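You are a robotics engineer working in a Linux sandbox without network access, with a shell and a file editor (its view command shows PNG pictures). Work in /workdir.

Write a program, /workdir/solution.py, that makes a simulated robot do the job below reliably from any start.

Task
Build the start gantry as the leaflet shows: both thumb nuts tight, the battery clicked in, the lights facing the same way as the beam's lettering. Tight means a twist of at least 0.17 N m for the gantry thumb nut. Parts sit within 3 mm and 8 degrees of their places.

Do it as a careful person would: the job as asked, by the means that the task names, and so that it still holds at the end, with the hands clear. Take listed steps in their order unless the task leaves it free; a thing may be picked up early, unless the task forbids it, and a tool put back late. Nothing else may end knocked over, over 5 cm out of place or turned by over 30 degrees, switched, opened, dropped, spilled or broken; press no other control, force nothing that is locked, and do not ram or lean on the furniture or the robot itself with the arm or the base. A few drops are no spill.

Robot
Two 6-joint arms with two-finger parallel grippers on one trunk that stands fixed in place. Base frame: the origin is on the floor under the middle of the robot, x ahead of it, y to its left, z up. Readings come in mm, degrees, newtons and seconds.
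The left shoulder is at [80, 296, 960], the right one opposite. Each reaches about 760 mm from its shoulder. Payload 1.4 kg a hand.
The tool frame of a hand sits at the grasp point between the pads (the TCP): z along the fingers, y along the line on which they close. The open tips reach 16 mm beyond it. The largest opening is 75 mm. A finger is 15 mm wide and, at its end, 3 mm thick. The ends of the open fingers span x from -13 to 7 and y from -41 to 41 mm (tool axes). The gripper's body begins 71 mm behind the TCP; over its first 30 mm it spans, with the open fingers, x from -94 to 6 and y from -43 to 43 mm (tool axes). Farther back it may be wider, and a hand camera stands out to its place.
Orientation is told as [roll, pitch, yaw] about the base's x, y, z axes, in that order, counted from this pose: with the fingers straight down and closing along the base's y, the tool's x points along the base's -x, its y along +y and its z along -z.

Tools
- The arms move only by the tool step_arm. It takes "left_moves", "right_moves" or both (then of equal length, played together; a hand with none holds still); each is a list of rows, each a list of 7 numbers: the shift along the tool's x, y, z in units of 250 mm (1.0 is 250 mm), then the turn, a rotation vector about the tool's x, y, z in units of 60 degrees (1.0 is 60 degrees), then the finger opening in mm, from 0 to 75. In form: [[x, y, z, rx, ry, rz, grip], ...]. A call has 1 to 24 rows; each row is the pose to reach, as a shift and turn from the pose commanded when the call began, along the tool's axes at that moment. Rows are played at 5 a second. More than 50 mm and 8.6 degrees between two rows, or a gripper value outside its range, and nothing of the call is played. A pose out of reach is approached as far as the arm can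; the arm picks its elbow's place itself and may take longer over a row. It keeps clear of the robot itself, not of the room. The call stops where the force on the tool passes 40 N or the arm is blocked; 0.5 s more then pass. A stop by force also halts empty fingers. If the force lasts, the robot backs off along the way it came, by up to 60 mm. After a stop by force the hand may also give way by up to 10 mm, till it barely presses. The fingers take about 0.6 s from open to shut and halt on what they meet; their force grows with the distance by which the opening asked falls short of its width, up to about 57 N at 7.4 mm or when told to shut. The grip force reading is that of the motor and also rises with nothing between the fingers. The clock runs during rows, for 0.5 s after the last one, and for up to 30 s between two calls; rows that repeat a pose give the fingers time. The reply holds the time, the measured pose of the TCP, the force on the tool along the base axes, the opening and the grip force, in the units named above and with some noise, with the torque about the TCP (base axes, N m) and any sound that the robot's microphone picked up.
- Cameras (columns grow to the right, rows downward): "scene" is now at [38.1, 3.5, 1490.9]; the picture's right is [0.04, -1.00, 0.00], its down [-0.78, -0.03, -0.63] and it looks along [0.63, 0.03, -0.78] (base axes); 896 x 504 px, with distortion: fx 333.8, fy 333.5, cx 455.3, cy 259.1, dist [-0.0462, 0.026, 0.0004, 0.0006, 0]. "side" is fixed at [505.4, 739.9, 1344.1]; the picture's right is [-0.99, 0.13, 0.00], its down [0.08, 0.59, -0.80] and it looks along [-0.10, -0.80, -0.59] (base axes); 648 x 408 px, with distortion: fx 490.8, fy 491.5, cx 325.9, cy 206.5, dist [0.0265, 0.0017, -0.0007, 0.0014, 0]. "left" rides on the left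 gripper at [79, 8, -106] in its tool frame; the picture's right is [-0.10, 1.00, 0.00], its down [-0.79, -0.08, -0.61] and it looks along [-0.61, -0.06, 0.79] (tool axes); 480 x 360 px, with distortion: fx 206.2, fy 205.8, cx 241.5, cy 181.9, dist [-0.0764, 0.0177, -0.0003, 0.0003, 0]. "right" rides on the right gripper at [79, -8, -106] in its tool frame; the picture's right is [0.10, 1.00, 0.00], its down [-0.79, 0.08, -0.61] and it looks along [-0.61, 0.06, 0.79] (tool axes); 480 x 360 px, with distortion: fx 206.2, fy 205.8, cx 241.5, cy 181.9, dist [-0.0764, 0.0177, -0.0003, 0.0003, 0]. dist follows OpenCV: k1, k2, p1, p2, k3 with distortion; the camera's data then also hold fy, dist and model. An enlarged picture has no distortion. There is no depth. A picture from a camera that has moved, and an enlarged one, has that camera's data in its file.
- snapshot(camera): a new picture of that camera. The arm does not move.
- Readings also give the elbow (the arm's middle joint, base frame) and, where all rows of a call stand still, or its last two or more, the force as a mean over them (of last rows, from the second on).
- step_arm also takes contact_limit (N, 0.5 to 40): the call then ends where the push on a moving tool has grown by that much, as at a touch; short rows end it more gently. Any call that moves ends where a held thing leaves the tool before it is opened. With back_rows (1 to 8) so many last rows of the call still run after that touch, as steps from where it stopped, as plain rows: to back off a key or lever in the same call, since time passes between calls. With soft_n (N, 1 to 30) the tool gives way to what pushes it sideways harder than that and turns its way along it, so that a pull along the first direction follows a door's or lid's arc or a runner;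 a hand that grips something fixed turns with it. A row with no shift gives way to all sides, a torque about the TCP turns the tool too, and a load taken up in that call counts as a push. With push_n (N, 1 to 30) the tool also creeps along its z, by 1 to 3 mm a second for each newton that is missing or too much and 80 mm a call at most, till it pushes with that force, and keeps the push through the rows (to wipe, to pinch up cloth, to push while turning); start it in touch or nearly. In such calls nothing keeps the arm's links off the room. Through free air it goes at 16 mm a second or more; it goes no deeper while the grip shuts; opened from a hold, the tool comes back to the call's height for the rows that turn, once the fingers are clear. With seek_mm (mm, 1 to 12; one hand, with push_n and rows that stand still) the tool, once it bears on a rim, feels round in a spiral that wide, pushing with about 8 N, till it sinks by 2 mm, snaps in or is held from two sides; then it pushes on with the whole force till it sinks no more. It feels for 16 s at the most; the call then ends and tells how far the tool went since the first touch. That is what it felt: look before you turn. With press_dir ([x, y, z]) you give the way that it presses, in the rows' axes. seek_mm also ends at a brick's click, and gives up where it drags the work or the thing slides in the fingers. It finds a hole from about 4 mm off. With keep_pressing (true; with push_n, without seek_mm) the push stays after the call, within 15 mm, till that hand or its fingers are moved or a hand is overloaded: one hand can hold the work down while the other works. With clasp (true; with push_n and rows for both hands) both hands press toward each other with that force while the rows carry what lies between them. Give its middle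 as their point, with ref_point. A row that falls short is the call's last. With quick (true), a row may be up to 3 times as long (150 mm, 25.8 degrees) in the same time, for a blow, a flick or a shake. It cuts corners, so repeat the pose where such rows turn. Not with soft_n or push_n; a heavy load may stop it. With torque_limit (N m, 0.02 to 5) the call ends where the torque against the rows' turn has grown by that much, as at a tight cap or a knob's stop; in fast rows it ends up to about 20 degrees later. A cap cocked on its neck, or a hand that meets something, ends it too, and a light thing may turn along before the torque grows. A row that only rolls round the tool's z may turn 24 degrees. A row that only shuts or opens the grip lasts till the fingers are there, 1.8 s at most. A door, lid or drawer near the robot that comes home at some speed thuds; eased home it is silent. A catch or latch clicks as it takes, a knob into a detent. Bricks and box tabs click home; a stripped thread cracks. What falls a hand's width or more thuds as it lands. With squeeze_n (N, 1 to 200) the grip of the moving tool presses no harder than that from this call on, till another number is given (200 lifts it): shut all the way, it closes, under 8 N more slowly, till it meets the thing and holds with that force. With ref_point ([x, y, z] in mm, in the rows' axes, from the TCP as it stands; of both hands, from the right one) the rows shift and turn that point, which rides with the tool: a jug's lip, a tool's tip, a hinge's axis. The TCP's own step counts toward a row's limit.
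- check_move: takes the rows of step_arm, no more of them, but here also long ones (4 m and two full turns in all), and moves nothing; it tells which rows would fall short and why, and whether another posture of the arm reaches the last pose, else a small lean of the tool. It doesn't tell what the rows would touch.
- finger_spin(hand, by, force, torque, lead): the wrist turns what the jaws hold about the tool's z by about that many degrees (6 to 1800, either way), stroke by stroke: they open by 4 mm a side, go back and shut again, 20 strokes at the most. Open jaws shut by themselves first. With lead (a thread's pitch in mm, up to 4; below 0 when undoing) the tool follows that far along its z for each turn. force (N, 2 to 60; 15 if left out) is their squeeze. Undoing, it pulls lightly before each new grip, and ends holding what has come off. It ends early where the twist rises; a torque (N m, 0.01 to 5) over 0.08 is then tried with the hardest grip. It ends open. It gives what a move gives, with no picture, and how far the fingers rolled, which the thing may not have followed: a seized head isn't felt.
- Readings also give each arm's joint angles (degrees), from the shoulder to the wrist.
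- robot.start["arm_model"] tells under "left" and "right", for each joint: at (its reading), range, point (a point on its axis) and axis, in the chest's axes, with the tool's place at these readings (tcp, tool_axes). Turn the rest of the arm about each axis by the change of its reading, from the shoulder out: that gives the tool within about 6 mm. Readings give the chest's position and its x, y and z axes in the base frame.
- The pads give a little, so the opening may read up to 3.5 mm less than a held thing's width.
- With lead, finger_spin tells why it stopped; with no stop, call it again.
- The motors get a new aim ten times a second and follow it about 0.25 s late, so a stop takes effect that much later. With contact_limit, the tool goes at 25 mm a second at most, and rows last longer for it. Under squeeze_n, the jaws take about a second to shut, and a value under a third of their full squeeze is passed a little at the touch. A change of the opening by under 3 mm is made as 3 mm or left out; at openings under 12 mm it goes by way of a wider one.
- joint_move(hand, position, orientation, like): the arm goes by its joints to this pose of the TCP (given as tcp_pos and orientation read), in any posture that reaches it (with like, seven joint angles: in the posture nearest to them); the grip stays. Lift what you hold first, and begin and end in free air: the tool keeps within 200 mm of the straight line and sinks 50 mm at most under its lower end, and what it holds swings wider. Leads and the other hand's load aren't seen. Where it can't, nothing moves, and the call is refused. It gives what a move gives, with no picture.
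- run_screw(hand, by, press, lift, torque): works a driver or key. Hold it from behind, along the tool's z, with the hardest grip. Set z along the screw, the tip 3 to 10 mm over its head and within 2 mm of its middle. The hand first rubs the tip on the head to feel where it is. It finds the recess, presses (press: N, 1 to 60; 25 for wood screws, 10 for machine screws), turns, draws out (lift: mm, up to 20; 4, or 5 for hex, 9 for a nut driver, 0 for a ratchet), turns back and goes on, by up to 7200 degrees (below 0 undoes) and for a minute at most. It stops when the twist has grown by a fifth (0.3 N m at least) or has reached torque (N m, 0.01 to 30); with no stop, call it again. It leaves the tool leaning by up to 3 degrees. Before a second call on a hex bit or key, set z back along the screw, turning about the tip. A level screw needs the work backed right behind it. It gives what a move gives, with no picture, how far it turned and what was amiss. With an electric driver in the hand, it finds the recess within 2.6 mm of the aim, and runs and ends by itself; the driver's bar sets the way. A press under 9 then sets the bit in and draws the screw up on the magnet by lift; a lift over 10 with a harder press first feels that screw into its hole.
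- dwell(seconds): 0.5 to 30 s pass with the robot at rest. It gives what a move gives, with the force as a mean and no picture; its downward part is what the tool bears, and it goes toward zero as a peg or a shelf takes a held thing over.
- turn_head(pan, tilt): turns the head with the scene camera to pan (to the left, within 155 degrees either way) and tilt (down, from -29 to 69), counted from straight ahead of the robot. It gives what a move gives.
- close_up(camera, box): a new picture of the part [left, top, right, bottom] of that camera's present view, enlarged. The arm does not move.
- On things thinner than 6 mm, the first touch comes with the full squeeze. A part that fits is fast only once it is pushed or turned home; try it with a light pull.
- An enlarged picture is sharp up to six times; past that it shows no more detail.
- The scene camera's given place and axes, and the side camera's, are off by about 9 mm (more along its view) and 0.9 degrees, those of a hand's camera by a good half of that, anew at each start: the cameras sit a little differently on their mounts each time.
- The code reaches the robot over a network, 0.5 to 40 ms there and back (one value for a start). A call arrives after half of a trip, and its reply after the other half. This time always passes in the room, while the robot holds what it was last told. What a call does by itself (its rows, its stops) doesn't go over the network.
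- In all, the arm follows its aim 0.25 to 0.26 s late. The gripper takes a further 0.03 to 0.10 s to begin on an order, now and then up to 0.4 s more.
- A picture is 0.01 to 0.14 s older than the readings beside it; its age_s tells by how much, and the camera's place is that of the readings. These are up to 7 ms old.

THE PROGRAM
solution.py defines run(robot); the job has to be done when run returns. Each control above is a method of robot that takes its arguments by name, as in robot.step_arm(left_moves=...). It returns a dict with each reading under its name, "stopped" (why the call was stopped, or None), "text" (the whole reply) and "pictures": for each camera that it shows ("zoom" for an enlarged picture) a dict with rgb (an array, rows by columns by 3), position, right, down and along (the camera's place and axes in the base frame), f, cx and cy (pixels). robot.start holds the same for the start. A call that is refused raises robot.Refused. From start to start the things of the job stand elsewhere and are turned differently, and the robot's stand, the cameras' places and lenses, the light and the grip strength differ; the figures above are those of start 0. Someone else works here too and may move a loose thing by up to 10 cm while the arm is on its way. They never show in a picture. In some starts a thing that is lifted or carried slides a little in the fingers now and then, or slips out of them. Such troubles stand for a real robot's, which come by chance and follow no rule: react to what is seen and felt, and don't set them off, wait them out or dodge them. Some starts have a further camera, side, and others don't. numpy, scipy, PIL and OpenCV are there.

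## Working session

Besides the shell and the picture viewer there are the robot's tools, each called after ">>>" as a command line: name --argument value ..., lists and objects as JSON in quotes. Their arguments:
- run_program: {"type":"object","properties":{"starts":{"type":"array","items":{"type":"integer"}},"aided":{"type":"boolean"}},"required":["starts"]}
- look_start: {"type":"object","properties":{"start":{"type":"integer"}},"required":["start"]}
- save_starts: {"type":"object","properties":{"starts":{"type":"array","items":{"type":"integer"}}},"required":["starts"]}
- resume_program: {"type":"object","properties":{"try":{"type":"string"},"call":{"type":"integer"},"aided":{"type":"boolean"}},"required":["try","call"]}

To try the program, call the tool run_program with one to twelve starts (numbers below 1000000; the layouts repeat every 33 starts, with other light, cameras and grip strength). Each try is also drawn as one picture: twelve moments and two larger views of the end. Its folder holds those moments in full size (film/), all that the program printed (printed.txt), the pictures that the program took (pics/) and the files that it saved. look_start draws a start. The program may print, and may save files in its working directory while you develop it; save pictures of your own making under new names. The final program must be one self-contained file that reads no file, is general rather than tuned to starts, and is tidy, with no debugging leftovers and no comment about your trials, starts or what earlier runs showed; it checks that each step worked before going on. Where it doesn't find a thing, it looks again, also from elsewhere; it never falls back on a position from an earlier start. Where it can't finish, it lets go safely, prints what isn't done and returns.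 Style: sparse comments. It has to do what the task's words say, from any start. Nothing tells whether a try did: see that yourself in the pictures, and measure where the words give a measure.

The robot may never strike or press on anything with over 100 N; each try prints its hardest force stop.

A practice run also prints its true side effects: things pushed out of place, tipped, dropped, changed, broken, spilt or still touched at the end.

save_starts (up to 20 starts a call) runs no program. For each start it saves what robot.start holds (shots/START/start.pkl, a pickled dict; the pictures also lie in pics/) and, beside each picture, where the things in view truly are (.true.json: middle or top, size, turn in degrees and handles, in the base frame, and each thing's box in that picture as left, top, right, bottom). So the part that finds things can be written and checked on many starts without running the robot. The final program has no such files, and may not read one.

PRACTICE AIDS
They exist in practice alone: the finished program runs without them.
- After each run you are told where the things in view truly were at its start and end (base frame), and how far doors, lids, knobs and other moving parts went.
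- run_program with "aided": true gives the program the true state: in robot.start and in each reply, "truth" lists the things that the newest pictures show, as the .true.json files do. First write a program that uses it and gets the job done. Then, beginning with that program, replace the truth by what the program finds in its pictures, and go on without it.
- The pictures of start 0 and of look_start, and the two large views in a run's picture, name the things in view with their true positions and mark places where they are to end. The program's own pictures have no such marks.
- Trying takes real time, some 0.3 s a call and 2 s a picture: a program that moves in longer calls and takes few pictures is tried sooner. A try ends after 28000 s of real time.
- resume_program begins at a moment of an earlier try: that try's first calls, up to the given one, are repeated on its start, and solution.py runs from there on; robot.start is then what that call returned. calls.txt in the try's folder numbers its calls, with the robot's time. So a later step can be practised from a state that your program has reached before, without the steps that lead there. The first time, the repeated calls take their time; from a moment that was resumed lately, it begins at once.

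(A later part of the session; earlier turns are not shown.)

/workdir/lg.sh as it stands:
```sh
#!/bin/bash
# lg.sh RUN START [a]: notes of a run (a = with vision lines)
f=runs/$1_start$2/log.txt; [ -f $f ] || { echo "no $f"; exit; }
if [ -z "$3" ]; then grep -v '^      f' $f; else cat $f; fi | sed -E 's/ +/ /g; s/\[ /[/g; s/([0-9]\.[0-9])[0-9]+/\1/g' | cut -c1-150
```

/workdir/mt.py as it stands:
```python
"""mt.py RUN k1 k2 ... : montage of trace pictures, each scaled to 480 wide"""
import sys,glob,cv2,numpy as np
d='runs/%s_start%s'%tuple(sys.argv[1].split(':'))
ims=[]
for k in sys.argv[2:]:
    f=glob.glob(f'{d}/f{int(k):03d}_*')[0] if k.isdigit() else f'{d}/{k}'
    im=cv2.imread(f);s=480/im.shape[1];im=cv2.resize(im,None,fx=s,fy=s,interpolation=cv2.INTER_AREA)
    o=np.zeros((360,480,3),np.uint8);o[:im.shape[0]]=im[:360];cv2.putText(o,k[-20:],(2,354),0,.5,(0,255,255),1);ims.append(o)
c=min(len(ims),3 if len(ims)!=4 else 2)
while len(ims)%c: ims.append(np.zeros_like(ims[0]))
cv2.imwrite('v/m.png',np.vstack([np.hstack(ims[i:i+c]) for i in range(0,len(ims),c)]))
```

```bash
cd /workdir && cat src/i_build.py | head -420
```

```text
# ---------------------------------------------------------------- building

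# A part's parent, the poses that fill its place there, how high above them it begins to enter and by which points,
# below which height it has entered, and its play once it sits.
Seat = collections.namedtuple('Seat', 'parent poses entry tips inside play')
NUT_SEAT, THREAD_TOP, NUT_WIDTH = PLATE + TOWER + BEAM, 149.0, 25.2
NUT_GRASP = tf((0, 0, 20.5), ry(math.pi))
NUT_TORQUE = 0.38
RODS = (-ROD_X, ROD_X)
CARRY_HEIGHTS = (14, 28, 42, 58)


def all_seats():
    """The seats in the leaflet's order."""
    def at(xs, z, twins=spins(1)):
        return np.vstack([tf((x, 0, z)) @ twins for x in xs])

    def seat(parent, poses, entry, inside=None, tips=np.zeros((1, 3)), play=variance((0.3, 0.3, 0.3), (1, 1, 2))):
        return Seat(parent, poses, entry, tips, inside or entry - 5, play)

    seats = {'tower ' + n: seat('base', at(RODS, PLATE, spins(4)), ROD_TOP - PLATE) for n in '12'}
    seats['beam'] = seat('base', at([0], PLATE + TOWER, spins(2)), ROD_TOP - PLATE - TOWER, tips=np.outer(RODS, EX),
                         play=variance((0.4, 0.4, 0.2), (0.2, 0.05, 0.15)))
    for n in '12':
        seats['nut ' + n] = seat('base', at(RODS, THREAD_TOP, spins(24)), ROD_TOP - THREAD_TOP)
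    seats['battery'] = seat('beam', at([BATTERY_X], BEAM, spins(2)), 7, 6.3)
    for colour in ('red', 'green', 'yellow'):
        seats[colour + ' light'] = seat('beam', at([LIGHT_X[colour]], BEAM - PEG), PEG)
    seats['flag'] = seat('beam', at([FLAG_X], BEAM - PEG), PEG)
    return seats


def rod_thing():
    shape = Shape(1e3, 1e3)
    shape.prism(ring(3, 8), 0, ROD_TOP, ANY)
    return Thing(shape.done(), ANY, (0, 0, 0), 1, [], [(1, (-3, -2, 100), (3, 2, 158), [(0, 0, 140)])], spins(24))


def stretch(sites):
    """How far the farther rod stands from the shoulder on its side."""
    rods = sites[:, None, :2, 3] + sites[:, None, :2, 0] * np.array(RODS)[:, None]
    return np.linalg.norm(rods[..., None, :] - [shoulder(hand)[:2] for hand in SIDE], axis=-1).min(2).max(1)


class Builder(Hands):
    """Builds the gantry step by step."""

    def __init__(self, robot):
        super().__init__(robot)
        self.seats, self.placed, self.fast, self.done, self.site = all_seats(), {}, set(), set(), None
        self.ignorance, self.attempts, self.stuck = self.belief.copy(), collections.Counter(), set()

    def persist(self, step, *args):
        """Repeats a step after mishaps and changes, till it works or they have been too many."""
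        patience, shaken = 12.0, False
        while True:
            try:
                if shaken:
                    self.recover()
                return step(*args)
            except Exception as trouble:
                self.note(f'TROUBLE {trouble}' + ('' if isinstance(trouble, Trouble) else traceback.format_exc()))  #D
                patience, shaken = patience - (0.7 if isinstance(trouble, Changed) else 2), True
                if patience < 0:
                    raise Trouble(trouble) from trouble
                print(f'Trying again: {trouble}.')

    def get_ready(self):
        for hand, arm in self.arms.items():
            self.park(hand) if self.eyes.known else arm.follow([PARKED[hand]])
        self.belief.restore(self.ignorance)
        self.eyes.known.clear()
        self.eyes.face_table()
        self.eyes.find_table(self.eyes.overview())
        self.survey()
        if 'base' in self.missing():
            raise Trouble('the base was not found')
        for hand in SIDE:
            self.calibrate(hand)
        self.park(hand)
        view = self.eyes.picture(SCENE, self.eyes.corners('base'), 20)
        self.attempts['base'] += 1
        if not self.eyes.measure([view], 'base') or self.eyes.surprise > SURPRISING * 4 ** self.attempts['base']:
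            raise Trouble('the cameras do not agree on the base')

    def free_seats(self, name):
        taken = [S[:3, 3] for other, S in self.placed.items() if other != name and other[:-1] == name[:-1]]
        return np.array([S for S in self.seats[name].poses if all(np.linalg.norm(S[:3, 3] - p) > 50 for p in taken)])

    def needs(self, name):
        """What a part's seat asks of the hand that brings it."""
        return dict(rise=self.seats[name].entry + 20, firm=name == 'battery')

    # ------------------------------------------------------------ a place to build on

    def sweep(self, site, height):
        """The poses that the base passes on its way to a site."""
        start = self.pose('base')
        return [('base', raised(nudged(start, gap(site, start) * k), height)) for k in np.linspace(0, 1, 5)]

    def way(self):
        """The room that the base needs to get to its site; none if it is there."""
        there = np.linalg.norm(gap(self.site, self.pose('base')) * (1, 1, 1, 0, 0, ROD_X)) < 10
        return [] if there else self.sweep(self.site, CARRY_HEIGHTS[-1]) + [('base', self.site)]

    def choose_site(self):
        """Where the base should stand for the wrists to turn both nuts; the fewer things in the way, the better."""
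        if self.pose('base')[1, 0] < 0:
            self.belief.relabel('base', spins(2)[1])
        start = self.pose('base')
        sites = np.array([start] + [tf((x, y, TABLE), rz(yaw * RAD)) for x in range(340, 451, 10)
                                    for y in range(-70, 71, 10) for yaw in range(75, 106, 5)])
        far = stretch(sites)
        cost = (np.maximum(far - 385, 0) / 11 + 50 * (far > 420) + abs(sites[:, 0, 0]) * 6
                + np.maximum(380 - sites[:, 0, 3], 0) / 20
                + np.linalg.norm(sites[:, :2, 3] - start[:2, 3], axis=1) / 100)
        cost[1:] += 2.5 + 100 * (self.elbow_room('base', sites[1:], []) < 8)
        for name, T in self.layout('base'):
            P = (apply(T, self.balls[name][:, :3]) - sites[1:, None, :3, 3]) @ sites[1:, :3, :3]
            spare = (block_distance(P, tf(), np.array([150, 35, 150])) - self.balls[name][:, 3]).min(1)
            price = 100 if name in SCENERY else 25 if name in self.stuck else 2.5
            cost[1:] += price * (spare < 18) + 0.5 * np.exp(-spare.clip(0) / 40)
        self.note(f'site {sites[cost.argmin(), :2, 3]} {heading(sites[cost.argmin()]) / RAD:.0f} cost {cost.min():.1f} from {start[:2, 3]}')  #D
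        return sites[cost.argmin()]

    def outlook(self, name):
        """The layout as it will be when this part's turn comes, and the poses that the part then has to reach."""
        poses, names = {'base': self.site}, list(self.seats)
        for earlier in names[:names.index(name)]:
            poses[earlier] = poses[self.seats[earlier].parent] @ self.seats[earlier].poses[-(earlier[-1] == '2')]
        goals = poses[self.seats[name].parent] @ self.seats[name].poses
        if name[-1] in '12':
            poses.pop(name[:-1] + '1', None)
        return list(poses.items()) + self.layout('base', *names[:names.index(name) + 1]), goals

    def holes(self, name):
        """Where a part with a peg may wait for another grasp: any way round, in its own or the flag's hole."""
        places = {LIGHT_X.get(name.split()[0], FLAG_X), FLAG_X} if name.endswith(('light', 'flag')) else ()
        return [tf((x, 0, BEAM - PEG)) @ S for x in sorted(places) for S in spins(4)]

    def route_for(self, name, layout, goals, now=None, keep_off=(), without=(), start=None):
        layout, now = ([item for item in items or () if item[0] not in without] for items in (layout, now))

        def rests():
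            yield from self.rests(name, layout + list(keep_off))
            if self.holes(name):
                yield goals[0] @ inv(self.seats[name].poses[0]) @ self.holes(name), [1.5] * len(self.holes(name))

        start = self.pose(name) if start is None else start
        return plan(self.worlds(layout), self.things[name], self.grasps[name], start, goals, self.needs(name), rests,
                    self.worlds(now) if now else None)

    def route_aside(self, name, keep_off, without=(), start=None):
        """A move that puts a part where it can be fetched when its turn comes."""
        (layout, goals), now = self.outlook(name), self.layout(name)
        return self.route_for(name, layout + now, goals, now, keep_off, without, start)

    def unblock(self, name, route, keep_off=(), gently=False):
        """Moves what keeps a part from being fetched, or else shoves the part; `route` plans it without some others."""
        T = self.pose(name)
        near = [other for other in self.near([(name, T)], 130) if other != name]
        near = sorted(near, key=lambda other: not route([other])) if near and route(near) else []
        fence = [(name, tf(shift) @ T) for shift in lifted(ring(90, 10), 0)]
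        for other in near:
            move = self.route_aside(other, fence + list(keep_off))
            if move:
                self.note(f'== {other} blocks {name}: {move.hand} {move.cost:.1f} to {move.stop[:3, 3]}')  #D
                self.transfer(other, move)
                return True
        low = [other for other in near if self.eyes.corners(other)[:, 2].max() < TABLE + 32]
        return not gently and (any(self.shove(other, keep_off) for other in low)
                               or self.shove(name, keep_off, lambda end: route(start=end)))

    def face_beam(self):
        """Settles which way round the beam is to go: the way in which it and the parts on it are easier brought."""
        seat, efforts = all_seats()['beam'], []
        names = [name for name in self.loose() if name == 'beam' or self.seats[name].parent == 'beam']
        for S in seat.poses:
            self.seats['beam'] = seat._replace(poses=S[None])
            moves = {name: self.route_for(name, *self.outlook(name)) or self.route_aside(name, self.way())
                     for name in names}
            efforts.append(sum(move.cost if move else 60 if name == 'beam' else 25 for name, move in moves.items()))
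        self.seats['beam'] = seat._replace(poses=seat.poses[[np.argmin(efforts)]])
        self.note(f'site beam {np.array(efforts)}')  #D

    def clear_site(self, way):
        """Moves the parts that lie in the base's way, or that could not be fetched once the gantry stands."""
        waiting = [name for name in self.seats if name in self.eyes.known]
        for again in range(4):
            for name in [name for name in waiting if name in self.eyes.known]:
                blocking = name in self.near(way, 12)
                later = None if blocking else self.route_for(name, *self.outlook(name))
                if later and later.cost < 12:
                    waiting.remove(name)
                    continue
                route = functools.partial(self.route_aside, name, way)
                move, gently = route(), not blocking and bool(way or name.startswith('tower'))
                if move and (not later or move.cost < later.cost + 2):
                    self.note(f'== staging {name} blocking {blocking} later {later and later.cost} {move.hand} {move.cost:.1f} to {move.stop[:3, 3]}')  #D
                    self.transfer(name, move)
                elif later or (again and not self.unblock(name, route, way, gently)):
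                    self.note(f'leaving {name} {later and later.cost}')  #D
                    waiting.remove(name)

    def transfer(self, name, move):
        """Picks a part up, and takes it to the move's stop if there is one."""
        arm, height = self.arms[move.hand], 28 + (self.seats[name].entry if self.belief.parent[name] else 0)
        self.pick(name, move)
        self.placed.pop(name, None)
        self.fast.discard(name)
        arm.line(raised(arm.pose, height), speed=10)
        self.check_hold(move.hand, name)
        if move.stop is not None and on_beam(move.stop):
            hole = min(self.holes(name), key=lambda S: abs(self.pose('beam') @ S - move.stop).sum())
            self.insert(name, move.hand, hole)
        elif move.stop is not None:
            self.put_down(name, move.hand, move.stop)

    def carry_base(self):
        """Takes the base to the site, with a hand at the top of each rod."""
        start, rod = self.pose('base'), rod_thing()
        for height in CARRY_HEIGHTS:
            sweep = self.sweep(self.site, height)
            if all(self.elbow_room(name, T[None], sweep, False)[0] > 9 for name, T in self.layout('base', 'leaflet')):
                break
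        grasps, worlds = Grasps(rod), self.worlds(self.layout('base'))
        for hand in SIDE:
            self.park(hand)
        for hand, side in SIDE.items():
            twins = tf((ROD_X * side, 0, 0)) @ rod.twins
            cost = sum(grasps.table(worlds[hand], T @ twins, rise=height + 5) for T in (start, self.site))
            cost += grasps.costs + 3 * np.maximum((start @ twins[:, None] @ grasps.poses)[..., 1, 2] * side, 0)
            if np.isinf(cost.min()):
                raise Trouble(f'the {hand} hand finds no hold on the base')
            twin, grasp = np.unravel_index(cost.argmin(), cost.shape)
            self.approach(hand, 'base', twins[twin] @ grasps.poses[grasp], 22)
        for hand in SIDE:
            self.shut(hand, 'base', 6)
        start = self.pose('base')
        holds, weight = {hand: inv(start) @ arm.pose for hand, arm in self.arms.items()}, dict.fromkeys(SIDE, 4.0)

        def go(a, b, speed):
            n = math.ceil(max(np.linalg.norm(gap(b, a) * (1, 1, 1, 0, 0, 150)) / speed, 1))
            poses = np.array([nudged(a, gap(b, a) * (k + 1) / n) for k in range(n)])
            play({arm: arm.commands(arm.path(poses @ holds[hand]), weight[hand]) for hand, arm in self.arms.items()})
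            sag = {hand: (b @ holds[hand] - arm.pose)[2, 3] for hand, arm in self.arms.items()}
            self.note(f'carry sag {sag} weight {weight} off {gap(self.arms["left"].pose, b @ holds["left"]) / SC}')  #D
            if min(arm.width for arm in self.arms.values()) < 3:
                raise Trouble('the base has slipped')
            return sag

        try:
            here = start
            for k in range(4):
                sag = go(here, raised(start, height + k), 5)
                here = raised(start, height + k)
                if max(sag.values()) < 4:
                    break
                weight = {hand: np.clip(weight[hand] + sag[hand] / 3.5, 0, 10) for hand in SIDE}
            go(here, raised(self.site, height), 14)
            go(raised(self.site, height), raised(self.site, -3), 4)
        finally:
            self.set_base_down(holds)

    def set_base_down(self, holds):
        for force in (3, 5, 0):
            play({arm: ([arm.read + arm.strain(-force * EZ)] * 3, None) for arm in self.arms.values()})
        poses = [arm.pose @ inv(holds[hand]) for hand, arm in self.arms.items()]
        rods = [apply(T, (ROD_X * side, 0, ROD_TOP)) for T, side in zip(poses, SIDE.values())]
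        along = rods[0] - rods[1]
        self.belief.put('base', None, tf(np.r_[np.mean(rods, axis=0)[:2], TABLE], rz(math.atan2(along[1], along[0]))),
                        variance((3, 3, 0.3), (0.2, 0.2, 1.2)))
        for arm in self.arms.values():
            arm.fingers(22)
        for hand in SIDE:
            self.withdraw(hand)
            self.look(hand, 'base')
        self.note(f'base off site {gap(self.pose("base"), self.site) / SC}')  #D

    def make_room(self):
        self.free_hands()
        self.search(self.seats)
        if self.site is None:
            self.site = self.choose_site()
            self.face_beam()
        if self.way():
            self.clear_site(self.way())
            self.search(self.seats)
            if self.near([('base', self.site)], 6):
                self.stuck.update(self.near([('base', self.site)], 6))
                self.site = None
                raise Changed('the place for the base is not clear')
            self.carry_base()
        self.site = self.pose('base')
        self.clear_site([])

    def free_hands(self, but=None):
        for hand in SIDE:
            if self.held(hand) not in (None, but):
                self.put_down(self.held(hand), hand)

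    # ------------------------------------------------------------ fitting the parts

    def at_home(self, name):
        """Whether a part is believed to be in its own seat, the right way round."""
        return (name in self.placed and self.belief.parent[name] == self.seats[name].parent
                and any(np.allclose(S[:2], self.placed[name][:2]) for S in self.seats[name].poses))

    def mount(self, name):
        """Fetches a part, by way of the table or a spare hole where it needs another grasp, and fits it."""
        seat = self.seats[name]
        for _ in range(8):
            hand = self.holder(name)
            if hand:
                seats = self.free_seats(name)
                costs = self.fitness(hand, name, self.pose(seat.parent) @ seats, **self.needs(name))
                self.attempts[name] += 1
                if np.isfinite(costs.min()) and self.attempts[name] < 3:
                    return self.insert(name, hand, seats[costs.argmin()])
                self.attempts[name] = 0
                self.grasps[name].shun(inv(self.belief.local[name]), 0.3)
                self.put_down(name, hand)
            self.survey()
            if name not in self.eyes.known:
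                self.search([name])
            if name not in self.eyes.known:
                raise Trouble(f'the {name} was not found')
            goals = self.pose(seat.parent) @ self.free_seats(name)
            route = functools.partial(self.route_for, name, self.layout(name), goals, None, ())
            move = route()
            if move is None:
                if self.unblock(name, route):
                    continue
                self.find_afresh(self.near([(name, self.pose(name))], 80))
                raise Trouble(f'no way was found to bring the {name} to its place')
            self.note(f'== {name}: {move.hand} cost {move.cost:.1f} tilt {math.acos(-(self.pose(name) @ move.twin @ self.grasps[name].poses[move.grasp])[2, 2]) / RAD:.0f} stop {None if move.stop is None else move.stop[:3, 3]}')  #D
            if name != 'battery' or self.belief.parent[name] is None:
                self.transfer(name, move)
            elif self.press_again(name, move):
                return
        raise Trouble(f'the {name} was not brought into a fit grasp')

    def press_again(self, name, move):
        """Grips a part that seems to stand too high in its socket, and presses it. Returns whether it is home."""
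        seat = self.seats[name]
        self.pick(name, move)
        self.arms[move.hand].clicked = False
        S = min(seat.poses, key=lambda S: abs(self.offset(name, S)[5]))
        if not (self.within(name, S, seat.entry + 2) and self.click_in(move.hand, name, S, [move.hand + ' camera'])):
            return False
        self.release(move.hand, name, seat.parent)
        self.belief.put(name, seat.parent, S, seat.play)
        self.placed[name] = S
        self.fast.add(name)
        return True

    def offset(self, name, S):
        """How a part lies against a seat, in the parent's axes."""
        return gap(inv(self.pose(self.seats[name].parent)) @ self.pose(name), S)

    def jostle(self):
        self.belief.loosen('base', variance((1, 1, 0.02), (0.02, 0.02, 0.4)))

    def tool(self, name, S, height):
        """The pose of the tool that holds a part so high over its seat."""
        return raised(self.pose(self.seats[name].parent) @ S, height) @ inv(self.belief.local[name])

    def mouths(self, name, S):
        seat = self.seats[name]
        return apply(raised(self.pose(seat.parent) @ S, seat.entry), seat.tips)

    def watch(self, cameras, name, S):
        """Measures a part and its parent together, close up where they meet. Returns whether a camera saw both."""
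        eyes, parent, both = self.eyes, self.seats[name].parent, False
        for camera in cameras:
            close = eyes.picture(camera, np.vstack([eyes.corners(name), self.mouths(name, S)]),
                                 6 + 2 * eyes.spread(camera, name))
            found = eyes.measure([eyes.picture(camera, eyes.corners(parent), 6), close], parent)
            if self.holder(name):
                if self.arms[self.holder(name)].width < 8:
                    raise Trouble(f'the {name} has slipped')
                self.belief.loosen(name, sliding(0.15, 0.2))
                both |= bool(eyes.pursue([close], name, sliding(3, 4)) and found)
            else:
                both |= bool(eyes.measure([close], name) and found)
        return both

    def post_witness(self, hand, name, S):
        """Brings the other hand's camera to where it sees from the side what this hand's sees only in depth."""
        arm, other, seat = self.arms[hand], OTHER[hand], self.seats[name]
        mouths, tool = self.mouths(name, S), self.tool(name, S, seat.entry + 3)
        point, (q, low) = mouths.mean(0), arm.path([tool, self.tool(name, S, 0)])
        options = np.array(self.viewpoints(other, point, 240 + 0.4 * np.ptp(mouths[:, 1]), 25, (0.1, 0.7)))
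        if len(options):
            options = options[World(self.eyes, other, [], low).clearance(options, self.arms[other].width) > 20]
        if not len(options):
            return [hand + ' camera', SCENE]
        eyes = (fk(other, options) @ tf(MOUNT))[:, :3, 3]
        merit = np.linalg.norm(np.cross(unit(eyes - point), unit(apply(tool, MOUNT) - point)), axis=1)
        merit -= np.linspace(0, 0.15, len(options))
        for shape, T in [(Balls(hand, q, arm.width), tf()), (self.eyes.shape(hand), tool)] + [
                (self.things[thing].shape, T) for thing, T in self.layout(seat.parent)]:
            for spot in point + np.outer((3, 12), EZ):
                merit -= 0.4 * shape.hides(apply(inv(T), eyes), apply(inv(T), spot))
        self.note(f'witness merit {merit.max():.2f} of {len(options)} from {eyes[merit.argmax()] - point}')  #D
        self.travel(other, options[merit.argmax()])
        self.look(other, 'base')
        return [hand + ' camera', other + ' camera']

    def line_up(self, hand, name, S, cameras, aside):
        """Holds a part just over its mouth, so that the shoulder alone would lower it in."""
        arm, entry = self.arms[hand], self.seats[name].entry
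        arm.line(self.tool(name, S, entry + 7), speed=8)
        for k in range(4):
            if not self.watch(cameras, name, S) and not self.watch([SCENE], name, S):
                raise Trouble(f'the {name} was not seen over its place')
            tip = self.belief.local[name][:3, 3]
            way = arm.arc(tip)
```

```bash
cd /workdir && cat src/i_build.py | tail -n +421
```

```text
            if arm.settle(tf(3 * way + aside) @ self.tool(name, S, entry), tip, 0.3 + 0.05 * k, 1.3, 1.2,
                          0.25 if name == 'beam' else 1.2, way=way):
                break
        self.note(f'aligned {k} {self.offset(name, S) / SC} way {way[:2]} sd {np.sqrt(np.diag(self.belief.doubt(self.seats[name].parent, name))) / SC}')  #D

    def within(self, name, S, height):
        """Whether a part is in line with its seat, and lower over it than that."""
        off = self.offset(name, S)
        return off[2] < height and np.linalg.norm(off[:2]) < 4

    def enter(self, hand, name, S, cameras, leeway):
        """Lowers a part into its mouth, and rubs it about if it bears on the rim. Returns whether it is in."""
        arm, inside, tip = self.arms[hand], self.seats[name].inside, self.belief.local[name][:3, 3]
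        arm.sink(12, tip)
        if self.offset(name, S)[2] > self.seats[name].entry + 1:
            arm.sink(12, tip)
        self.note(f'sunk {self.offset(name, S) / SC}')  #D
        if not self.within(name, S, inside):
            arm.wiggle(tip, 1.5, 4)
            self.note(f'wiggled {self.offset(name, S) / SC}')  #D
        self.jostle()
        self.watch(cameras, name, S)
        self.note(f'seen {self.offset(name, S) / SC}')  #D
        entered = self.within(name, S, inside + leeway)
        self.feel(name, S, entered)
        return entered

    def feel(self, name, S, entered):
        """Mends the one thing that the hand's camera judges badly, a part's distance, by what the part has met."""
        seat, off = self.seats[name], self.offset(name, S)
        if len(seat.tips) == 1 and name != 'battery' and (entered or abs(off[2] - seat.entry) < 5):
            sight = np.r_[2 * unit(self.belief.local[name][:3, 3] - MOUNT) * (1, 0, 1), 0, 0, 0]
            self.belief.loosen(name, np.outer(sight, sight))
            felt = tf(S[:3, 3] + (seat.entry - 0.4) * EZ, turn(off[3:]) @ S[:3, :3])
            self.belief.observe(seat.parent, name, felt,
                                np.linalg.inv(variance((0.5, 0.5, 1e3) if entered else (1e3, 1e3, 0.5), 1e3)))
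            self.note(f'felt {self.offset(name, S) / SC}')  #D

    def run_home(self, hand, name, S, cameras):
        """Takes a part that has entered all the way down. Returns whether it got there."""
        arm, tip = self.arms[hand], self.belief.local[name][:3, 3]
        for level in (90, 14, 0):
            if level < self.offset(name, S)[2] - 8:
                arm.line(self.tool(name, S, level), speed=8)
                self.jostle()
                self.watch(cameras, name, S)
                self.note(f'lowered {self.offset(name, S) / SC}')  #D
        for again in range(3):
            if again:
                arm.wiggle(tip, 1.5, 6)
            arm.press(8, tip)
            self.jostle()
            self.watch(cameras, name, S)
            self.note(f'pressed {self.offset(name, S) / SC}')  #D
            if self.within(name, S, 1.8 + 0.5 * again):
                return True
        return False

    def click_in(self, hand, name, S, cameras):
        """Presses a part that stands in its socket harder and harder. Returns whether it clicked home."""
        arm, tip = self.arms[hand], self.belief.local[name][:3, 3]
        self.park(OTHER[hand])
        with contextlib.suppress(Stopped):
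            for force in range(9, 37, 3):
                if arm.clicked:
                    break
                arm.press(force, tip)
                self.note(f'pressed {force} {self.offset(name, S) / SC} {arm.reply[hand + "_contact_force"]}')  #D
        arm.relax()
        self.jostle()
        if arm.clicked:
            print(f'The {name} clicked in.')
            self.fast.add(name)
        return arm.clicked or (self.watch(cameras, name, S) and self.within(name, S, 1.5))

    def latch(self, hand, name, S, cameras):
        """Clicks in a part that has just entered; one that has sunk home without meeting its catch is upside down."""
        arm = self.arms[hand]
        if self.within(name, S, 2.5) and not arm.clicked:
            arm.line(raised(arm.pose, 25), speed=8)
            self.belief.relabel(name, END_OVER_END)
            raise Trouble(f'the {name} is upside down')
        return self.click_in(hand, name, S, cameras)

    def lead_in(self, hand, name, S, cameras):
        """Tries till a part is home, a little more aside each time; draws it out again if it will not go."""
        arm, finish = self.arms[hand], self.latch if name == 'battery' else self.run_home
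        arm.clicked = False
        try:
            for attempt in range(5):
                self.line_up(hand, name, S, cameras, rz(2.4 * attempt) @ EX * 0.3 * attempt * (attempt > 1))
                if self.enter(hand, name, S, cameras, 0.35 * attempt) and finish(hand, name, S, cameras):
                    return
                arm.relax()
                arm.regain()
            raise Trouble(f'the {name} did not go in')
        except Trouble:
            arm.line(raised(arm.pose, max(self.seats[name].entry + 12 - self.offset(name, S)[2], 5)), speed=8)
            raise

    def insert(self, name, hand, S):
        arm, seat = self.arms[hand], self.seats[name]
        self.park(OTHER[hand])
        self.travel(hand, arm.path([self.tool(name, S, seat.entry + 20)])[0])
        self.check_hold(hand, name)
        self.look(hand, seat.parent)
        cameras = self.post_witness(hand, name, S)
        self.placed[name] = S
        self.lead_in(hand, name, S, cameras)
        arm.relax()
        self.jostle()
        self.release(hand, name, seat.parent)
        if not self.sits(name, cameras):
            raise Trouble(f'the {name} does not sit in its place')

    def onlookers(self, name, cameras):
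        """Cameras that may show a part: these, the head's, and then the hands' from one place after another."""
        yield cameras
        yield [SCENE]
        for hand in sorted(SIDE, key=lambda hand: -SIDE[hand] * self.pose(name)[1, 3]):
            self.park(OTHER[hand])
            for q in self.viewpoints(hand, self.eyes.corners(name).mean(0), 220, 25, (0.3, 0.9))[:9:4]:
                self.travel(hand, q)
                yield [hand + ' camera']

    def sits(self, name, cameras=()):
        """Looks whether a part sits where it was last placed; one that was made fast need not be made out."""
        seat, S, sightings = self.seats[name], self.placed[name], 0
        self.belief.put(name, seat.parent, S, variance((1, 1, 2), (2, 2, 3)))
        self.eyes.known += [name] * (name not in self.eyes.known)
        for cameras in self.onlookers(name, cameras):
            if self.watch(cameras, name, S):
                self.note(f'seated {cameras} {self.offset(name, S) / SC}')  #D
                if self.within(name, S, 2.5) and np.linalg.norm(self.offset(name, S)[3:5]) < 6 * RAD:
                    self.belief.put(name, seat.parent, S, seat.play)
                    return True
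                sightings += 1
                if sightings == 3:
                    break
        if sightings:
            self.fast.discard(name)
            del self.placed[name]
        elif name not in self.fast:
            self.lose(name)
        return name in self.fast

    # ------------------------------------------------------------ making parts fast

    def stroke(self, hand, name):
        """The joint angles of the longest clockwise stroke round a nut, and the grasp that begins it."""
        N = tf(self.pose(name)[:3, 3])
        angles = np.arange(360, -361, -7.8) * RAD
        tools = np.array([N @ tf(R=rz(a)) @ NUT_GRASP for a in angles])
        path = self.arms[hand].solve(tools)
        good = room(path) > 0.5
        if good.any():
            good[good] = self.worlds(self.layout(name))[hand].clearance(path[good], NUT_WIDTH + OPENING) > -2
        runs = [list(run) for ok, run in itertools.groupby(range(len(path)), lambda k: good[k]) if ok]
        run = max(runs, key=len, default=[])
        return tools[run], path[run]

    def tighten(self, hand, name):
        """Twists a nut harder and harder in a firm grip. Returns whether it stood the torque."""
        arm, turned, torques = self.arms[hand], 0.0, [0.0]
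        self.shut(hand, name, NUT_WIDTH)
        for k in range(40):
            turned += arm.twist(min(0.42 + 0.015 * k, 0.8), 3)
            torques.append(arm.reply[hand + '_moment'][2])
            if min(torques[-2:]) > NUT_TORQUE or turned > (50 if max(torques) > 0.15 else 12):
                break
        self.note(f'twists {np.array(torques)} turned {turned:.1f}')  #D
        arm.relax()
        if min(torques[-2:]) > NUT_TORQUE:
            print(f'The {name} stood a twist of {min(torques[-2:]):.2f} N m.')
            return True
        return False

    def screw(self, name):
        """Runs a nut down stroke by stroke, in a light grip that would slip at the seat, and then tightens it."""
        hand = max(SIDE, key=lambda hand: len(self.stroke(hand, name)[0]))
        arm, cameras = self.arms[hand], [hand + ' camera']
        S = tf(np.r_[self.placed[name][:2, 3], NUT_SEAT])
        tools, path = self.stroke(hand, name)
        self.note(f'== screw {name} {hand} stroke {7.8 * len(path)}')  #D
        if len(path) < 6:
            raise Trouble(f'no hand can turn the {name}')
        self.park(OTHER[hand])
        self.approach(hand, name, inv(self.pose(name)) @ tools[2], NUT_WIDTH + OPENING)
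        stalled = False
        for _ in range(4000 // len(path) // 7):
            tools, path = self.stroke(hand, name)
            arm.settle(tools[0], across=1.5, up=1.2, tilt=3, yaw=25, tries=2)
            if stalled and self.tighten(hand, name):
                break
            self.shut(hand, name, NUT_WIDTH, 14)
            commands, way = arm.commands(self.stroke(hand, name)[1][1 + 4 * stalled:], -3)
            try:
                arm.send(commands[:-1], way, torque_limit=0.1)
                stalled = np.linalg.norm(gap(arm.pose, tools[-1])[:2]) > 5
            except Stopped:
                stalled = True
            self.note(f'stroke off {gap(arm.pose, tools[-1]) / SC} lag {(ik(hand, arm.aim) - arm.read)[5] / RAD:.1f} m {arm.reply[hand + "_moment"][2]}')  #D
            arm.fingers(NUT_WIDTH + OPENING)
            self.jostle()
            self.belief.loosen(name, variance((0.1, 0.1, 0.7), (0.2, 0.2, 0)))
            self.wind_back(hand, name)
            self.watch(cameras, name, S)
            self.placed[name] = raised(S, self.offset(name, S)[2])
            stalled |= self.offset(name, S)[2] < -1
            self.note(f'   nut {self.offset(name, S)[:3]} base {self.pose("base")[:2, 3]} {heading(self.pose("base")) / RAD:.1f}')  #D
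        else:
            raise Trouble(f'the {name} did not come tight')
        arm.fingers(NUT_WIDTH + OPENING)
        self.jostle()
        self.withdraw(hand)
        self.placed[name] = S
        self.fast.add(name)
        if not self.sits(name, cameras):
            raise Trouble(f'the {name} is fast, but not down on the beam')

    def wind_back(self, hand, name):
        arm, path = self.arms[hand], self.stroke(hand, name)[1]
        arm.follow(path[max(np.linalg.norm(path - arm.q, axis=1).argmin() - 1, 0)::-1], 48)

    # ------------------------------------------------------------ the whole job

    def step(self, name):
        """Does what is left to do with a part."""
        self.done.discard(name)
        self.free_hands(name)
        if name in self.placed and (name not in self.eyes.known or self.belief.parent[name] == self.seats[name].parent):
            self.sits(name)
        if not self.at_home(name):
            self.mount(name)
        if name.startswith('nut'):
            self.screw(name)
        self.done.add(name)

    def stand_down(self):
        self.free_hands()
        for hand in SIDE:
            self.park(hand)

    def build(self):
        self.persist(self.get_ready)
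        self.persist(self.make_room)
        for name in self.seats:
            self.persist(self.step, name)
        self.persist(self.stand_down)
        for name in [name for name, seat in self.seats.items() if seat.parent == 'beam']:
            self.persist(self.step, name)


def run(robot):
    builder = Builder(robot)
    for phase in (builder.build, lambda: builder.persist(builder.stand_down)):
        try:
            phase()
        except Trouble as trouble:
            print(f'Could not go on: {trouble}.')
    left = [name for name in builder.seats if name not in builder.done]
    print(f'Not done: {", ".join(left)}.' if left else 'The gantry is built.')
```

```bash
cd /workdir && cat t46.py t47.py; cat replay.py | head -70; cat ckj.py; ls v/set_*; ./lg.sh 036 111 | awk '/== flag/{p=1} p' | cut -c1-130 | head -70
```

```text
"""t46.py RUN_startS NAME: dump the state at each measure/identify of NAME"""
import sys,pickle,copy,numpy as np
from replay import rp
d,part=sys.argv[1],sys.argv[2]
out=[]
def hook(g):
    E=g['Eyes']; pic=E.picture
    def picture(s,*a,**k):
        v=pic(s,*a,**k); v.rec=s.robot.log[-1][2]; v.wood0=v.wood; return v
    E.picture=picture
    for fn in ('measure','identify'):
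        def wrap(f,fn=fn):
            def w(s,views,name,*a,**k):
                if name.startswith(part):
                    vs=views if fn=='measure' else [views]
                    out.append(dict(fn=fn,name=name,a=copy.deepcopy(a),k=copy.deepcopy(k),n=len(s.robot.log),k0=getattr(s,'k',0)+1,belief=copy.deepcopy(s.belief.__dict__),known=list(s.known),
                        width={h:x.width for h,x in s.arms.items()},views=[(v.camera,v.rec['file'],v.rec['pics']['zoom'],v.wood0) for v in vs]))
                return f(s,views,name,*a,**k)
            return w
        setattr(E,fn,wrap(getattr(E,fn)))
    E.trace=lambda s,*a: setattr(s,'k',getattr(s,'k',0)+1)
from replay import rp_from
if len(sys.argv)>3: rp_from('runs/'+d,int(sys.argv[3]),lambda j:j.persist(j.step,part),hook,upto=int(sys.argv[4]))
else: rp('runs/'+d,hook)
pickle.dump(out,open(f'v/set_{d}_{part}.pkl','wb'));print(d,len(out))
"""t47.py setfile..: re-evaluates dumped measure/identify calls with the current src"""
from dev import *
import types
things=all_things()
SC=np.array([1,1,1,RAD,RAD,RAD])
def run1(o,show=False):
    b=Belief();b.__dict__.update(copy.deepcopy(o['belief']))
    e=Eyes.__new__(Eyes);e.belief=b;e.things=things;e.known=list(o['known']);e.phantoms=[];e.surprise=0
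    e.arms={h:types.SimpleNamespace(width=w,q=b.joints(h)) for h,w in o['width'].items()}
    vs=[]
    for cam,f,p,wood in o['views']:
        v=View(dict(p,rgb=cv2.imread(f)[...,::-1].copy()),b.pose(cam),wood);v.camera=cam;vs.append(v)
    got=[];e.trace=lambda views,name,best,bl,*a:got.append((best,bl))
    T0=b.pose(o['name'])if o['name'] in b.local else None
    r=getattr(e,o['fn'])(vs if o['fn']=='measure' else vs[0],o['name'],*o['a'],**o['k'])
    if not got: return None
    f,bl=got[-1]
    off=gap(f.pose@nearest_twin(things[o['name']],f.pose,T0),T0)/SC if T0 is not None else 0*SC
    return f,off,r if o['fn']=='measure' else 'id',vs[0],bl
if __name__=='__main__':
  for s in sys.argv[1:]:
    s,_,lim=s.partition(':');print(s)
    for o in pickle.load(open(f'v/set_{s}.pkl','rb'))[:int(lim or 99)]:
        x=run1(o)
        if x: f,off,r,v,_=x;print(f"f{o['k0']:03d} {v.camera[:5]} b{f.backed:.2f} c{f.coloured:.2f} L{f.length:.0f} {off.round(1)} {r}")
"""Replays a run's logged replies against its own solution.py (or the current one): rp(dir, hook)"""
import pickle,glob,os,sys,cv2,numpy as np,tempfile
from ld import load
class End(BaseException): pass
class Replay:
    class Refused(Exception): pass
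    def __init__(s,d,upto=None):
        s.d=os.path.abspath(d);s.l=load(s.d);s.i=0;s.upto=upto or len(s.l)-1
        s.start=dict(s.l[0][2]);s.start['pictures']={c:dict(p,rgb=cv2.imread(f'{s.d}/pics/000_{c}.png')[...,::-1].copy()) for c,p in s.start['pics'].items() if c!='zoom'}
    def __getattr__(s,n):
        def f(**k):
            s.i+=1
            if s.i>s.upto or s.l[s.i][0]!=n: raise End(f'{s.i} {n}')
            r=dict(s.l[s.i][2]);r.pop('last',0)
            if 'refused' in r: raise s.Refused(r['refused'])
            r['pictures']={c:dict(p,file=r['file'],rgb=cv2.imread(r['file'])[...,::-1].copy()) for c,p in r['pics'].items()}
            return r
        return f
def rp(d,hook=None,upto=None,code=None):
    r=Replay(d,upto);g={'__name__':'x'};src=open(code or d+'/solution.py').read();exec(compile(src,'solution.py','exec'),g)
    g['Log'].save=lambda s:None
    for c in ('Hands',):
        init=g[c].__init__
        def keep(s,*a,init=init): g['J']=s;init(s,*a)
        g[c].__init__=keep
    if hook: hook(g)
    here=os.getcwd();os.makedirs('/workdir/v/rp',exist_ok=True);os.chdir('/workdir/v/rp');[os.remove(f) for f in glob.glob('*')]
    try: g['run'](r)
    except End as e: print('replay ended at',e)
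    finally: os.chdir(here)
    return g
def rp_from(d,ck,fn,hook=None,upto=None,code=None):
    """replays from a checkpoint; fn(builder) does the work"""
    r=Replay(d,upto);g={'__name__':'x'};exec(compile(open(code or d+'/solution.py').read(),'solution.py','exec'),g)
    g['Log'].save=lambda s:None
    if hook: hook(g)
    ck=os.path.abspath(glob.glob(f'{d}/ck{ck:04d}_*')[0]);here=os.getcwd();os.makedirs('/workdir/v/rp',exist_ok=True);os.chdir('/workdir/v/rp');[os.remove(f) for f in glob.glob('*')]
    log,j=g['resumed'](r,ck);r.i=log.before;g['J']=j
    try: fn(j)
    except End as e: print('replay ended at',e)
    finally: os.chdir(here)
    return g
"""ckjob(path): a kinematic Builder in the state of a checkpoint"""
import sys; _a=sys.argv; sys.argv=sys.argv[:1]
exec(open('t25.py').read().split("def short(t)")[0]); sys.argv=_a
def ckjob(path):
    s=pickle.load(open(path,'rb'));j=fresh(0);j.belief.__dict__.update(s['belief']);j.eyes.known=s['eyes']['known'];j.__dict__.update(s['job'])
    for h,a in j.arms.items(): a.__dict__.update(s['arms'][h]); a.hw=a.width*(a.grip==0)
    return j
v/set_026_start33_battery.pkl
v/set_026_start36_battery.pkl
v/set_026_start39_battery.pkl
v/set_026_start45_battery.pkl
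v/set_031_start67_battery.pkl
v/set_031_start75_battery.pkl
v/set_031_start82_battery.pkl
v/set_033_start90_battery.pkl
 1334 [1119] == flag: right cost 3.2 tilt 52 stop None
 1350 [1130] TROUBLE the flag is no longer there
 1354 [1135] == flag: right cost 4.7 tilt 52 stop None
 1362 [1143] TROUBLE the flag is no longer there
 1366 [1148] == flag: right cost 6.6 tilt 45 stop [354.1 -444. 749. ]
 1374 [1157] TROUBLE the flag does not lie as expected
 1428 [1234] TROUBLE no way was found to bring the flag to its place
 1481 [1319] TROUBLE the flag was not found
 1535 [1404] TROUBLE the flag was not found
 1588 [1489] TROUBLE the flag was not found
```

```bash
cd /workdir && grep -E '^ +f(007|46[2-9]|47[0-9]|48[0-9]) ' runs/036_start111/log.txt | cut -c1-120; python3 mt.py 036:111 7 462 464 465 466 467 470 472 474
```

```text
      f007 13 t8 scene flag b0.85 c0.86 L428 [0. 0. 0. 0. 0. 0.] id
      f462 1124 t1345 right flag b0.83 c-0.33 L638 [-1.3  0.2 -0.2  0.1  0.7  1.2] id
      f463 1124 t1345 right flag b0.83 c-0.33 L637 [-1.2  0.2 -0.2  0.2  0.5  0.1]
      f464 1127 t1348 right flag b0.74 c-0.69 L468 [-0.1  0.  -0.   0.1  0.1 -0.1]
      f465 1130 t1350 right flag b0.73 c-0.90 L384 [ 0.1 -0.  -0.   0.   0.2 -0. ]
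      f466 1138 t1357 right flag b0.84 c-0.37 L638 [-1.2  1.1 -0.3  0.3  0.5  1.3] id
      f467 1138 t1357 right flag b0.84 c-0.37 L639 [-1.1  1.1 -0.3  0.1  0.4  1.4]
      f468 1141 t1360 right flag b0.76 c-0.75 L465 [ 0.1 -0.4  0.1  0.1  0.1 -0.2]
      f469 1143 t1362 right flag b0.37 c-0.85 L396 [ 0.8 -0.3 -0.2 -0.   0.1 -0.3]
      f470 1152 t1374 right flag b0.47 c0.50 L449 [  -3.2    0.2    9.4 -115.4   44.2  124.3] id
      f471 1152 t1374 right flag b0.41 c0.14 L314 [-22.5   5.9   2.4   4.4  -1.4   8.1]
      f472 1154 t1374 right flag b0.61 c0.53 L470 [0. 0. 0. 0. 0. 0.] id
      f473 1155 t1374 right flag b0.35 c-0.54 L219 [0. 0. 0. 0. 0. 0.] id
      f474 1156 t1374 right flag b0.25 c0.66 L104 [0. 0. 0. 0. 0. 0.] id
      f475 1157 t1374 right flag b0.63 c0.00 L30 [0. 0. 0. 0. 0. 0.] id
      f476 1165 t1384 scene flag b0.43 c0.59 L487 [0. 0. 0. 0. 0. 0.] id
      f477 1166 t1384 scene flag b0.13 c-0.53 L125 [0. 0. 0. 0. 0. 0.] id
      f478 1167 t1384 scene flag b0.19 c0.32 L92 [0. 0. 0. 0. 0. 0.] id
      f479 1168 t1384 scene flag b0.32 c0.55 L71 [0. 0. 0. 0. 0. 0.] id
      f480 1171 t1388 right base b0.86 c0.87 L671 [ 0.1 -2.5 -0.1  0.   0.   0. ]
      f481 1173 t1388 right flag b0.41 c0.41 L497 [0. 0. 0. 0. 0. 0.] id
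      f482 1174 t1388 right flag b0.00 c0.00 L0 [0. 0. 0. 0. 0. 0.] id
      f483 1175 t1388 right flag b0.00 c0.00 L0 [0. 0. 0. 0. 0. 0.] id
      f484 1176 t1388 right flag b0.00 c0.00 L0 [0. 0. 0. 0. 0. 0.] id
      f485 1179 t1393 right base b0.87 c0.82 L1800 [ 0.3  1.8  0.3  0.  -0.1  0.1]
      f486 1181 t1393 right flag b0.36 c0.66 L150 [0. 0. 0. 0. 0. 0.] id
      f487 1182 t1393 right flag b0.26 c-0.83 L122 [0. 0. 0. 0. 0. 0.] id
      f488 1183 t1393 right flag b0.20 c0.31 L138 [0. 0. 0. 0. 0. 0.] id
      f489 1184 t1393 right flag b0.00 c0.00 L0 [0. 0. 0. 0. 0. 0.] id
```

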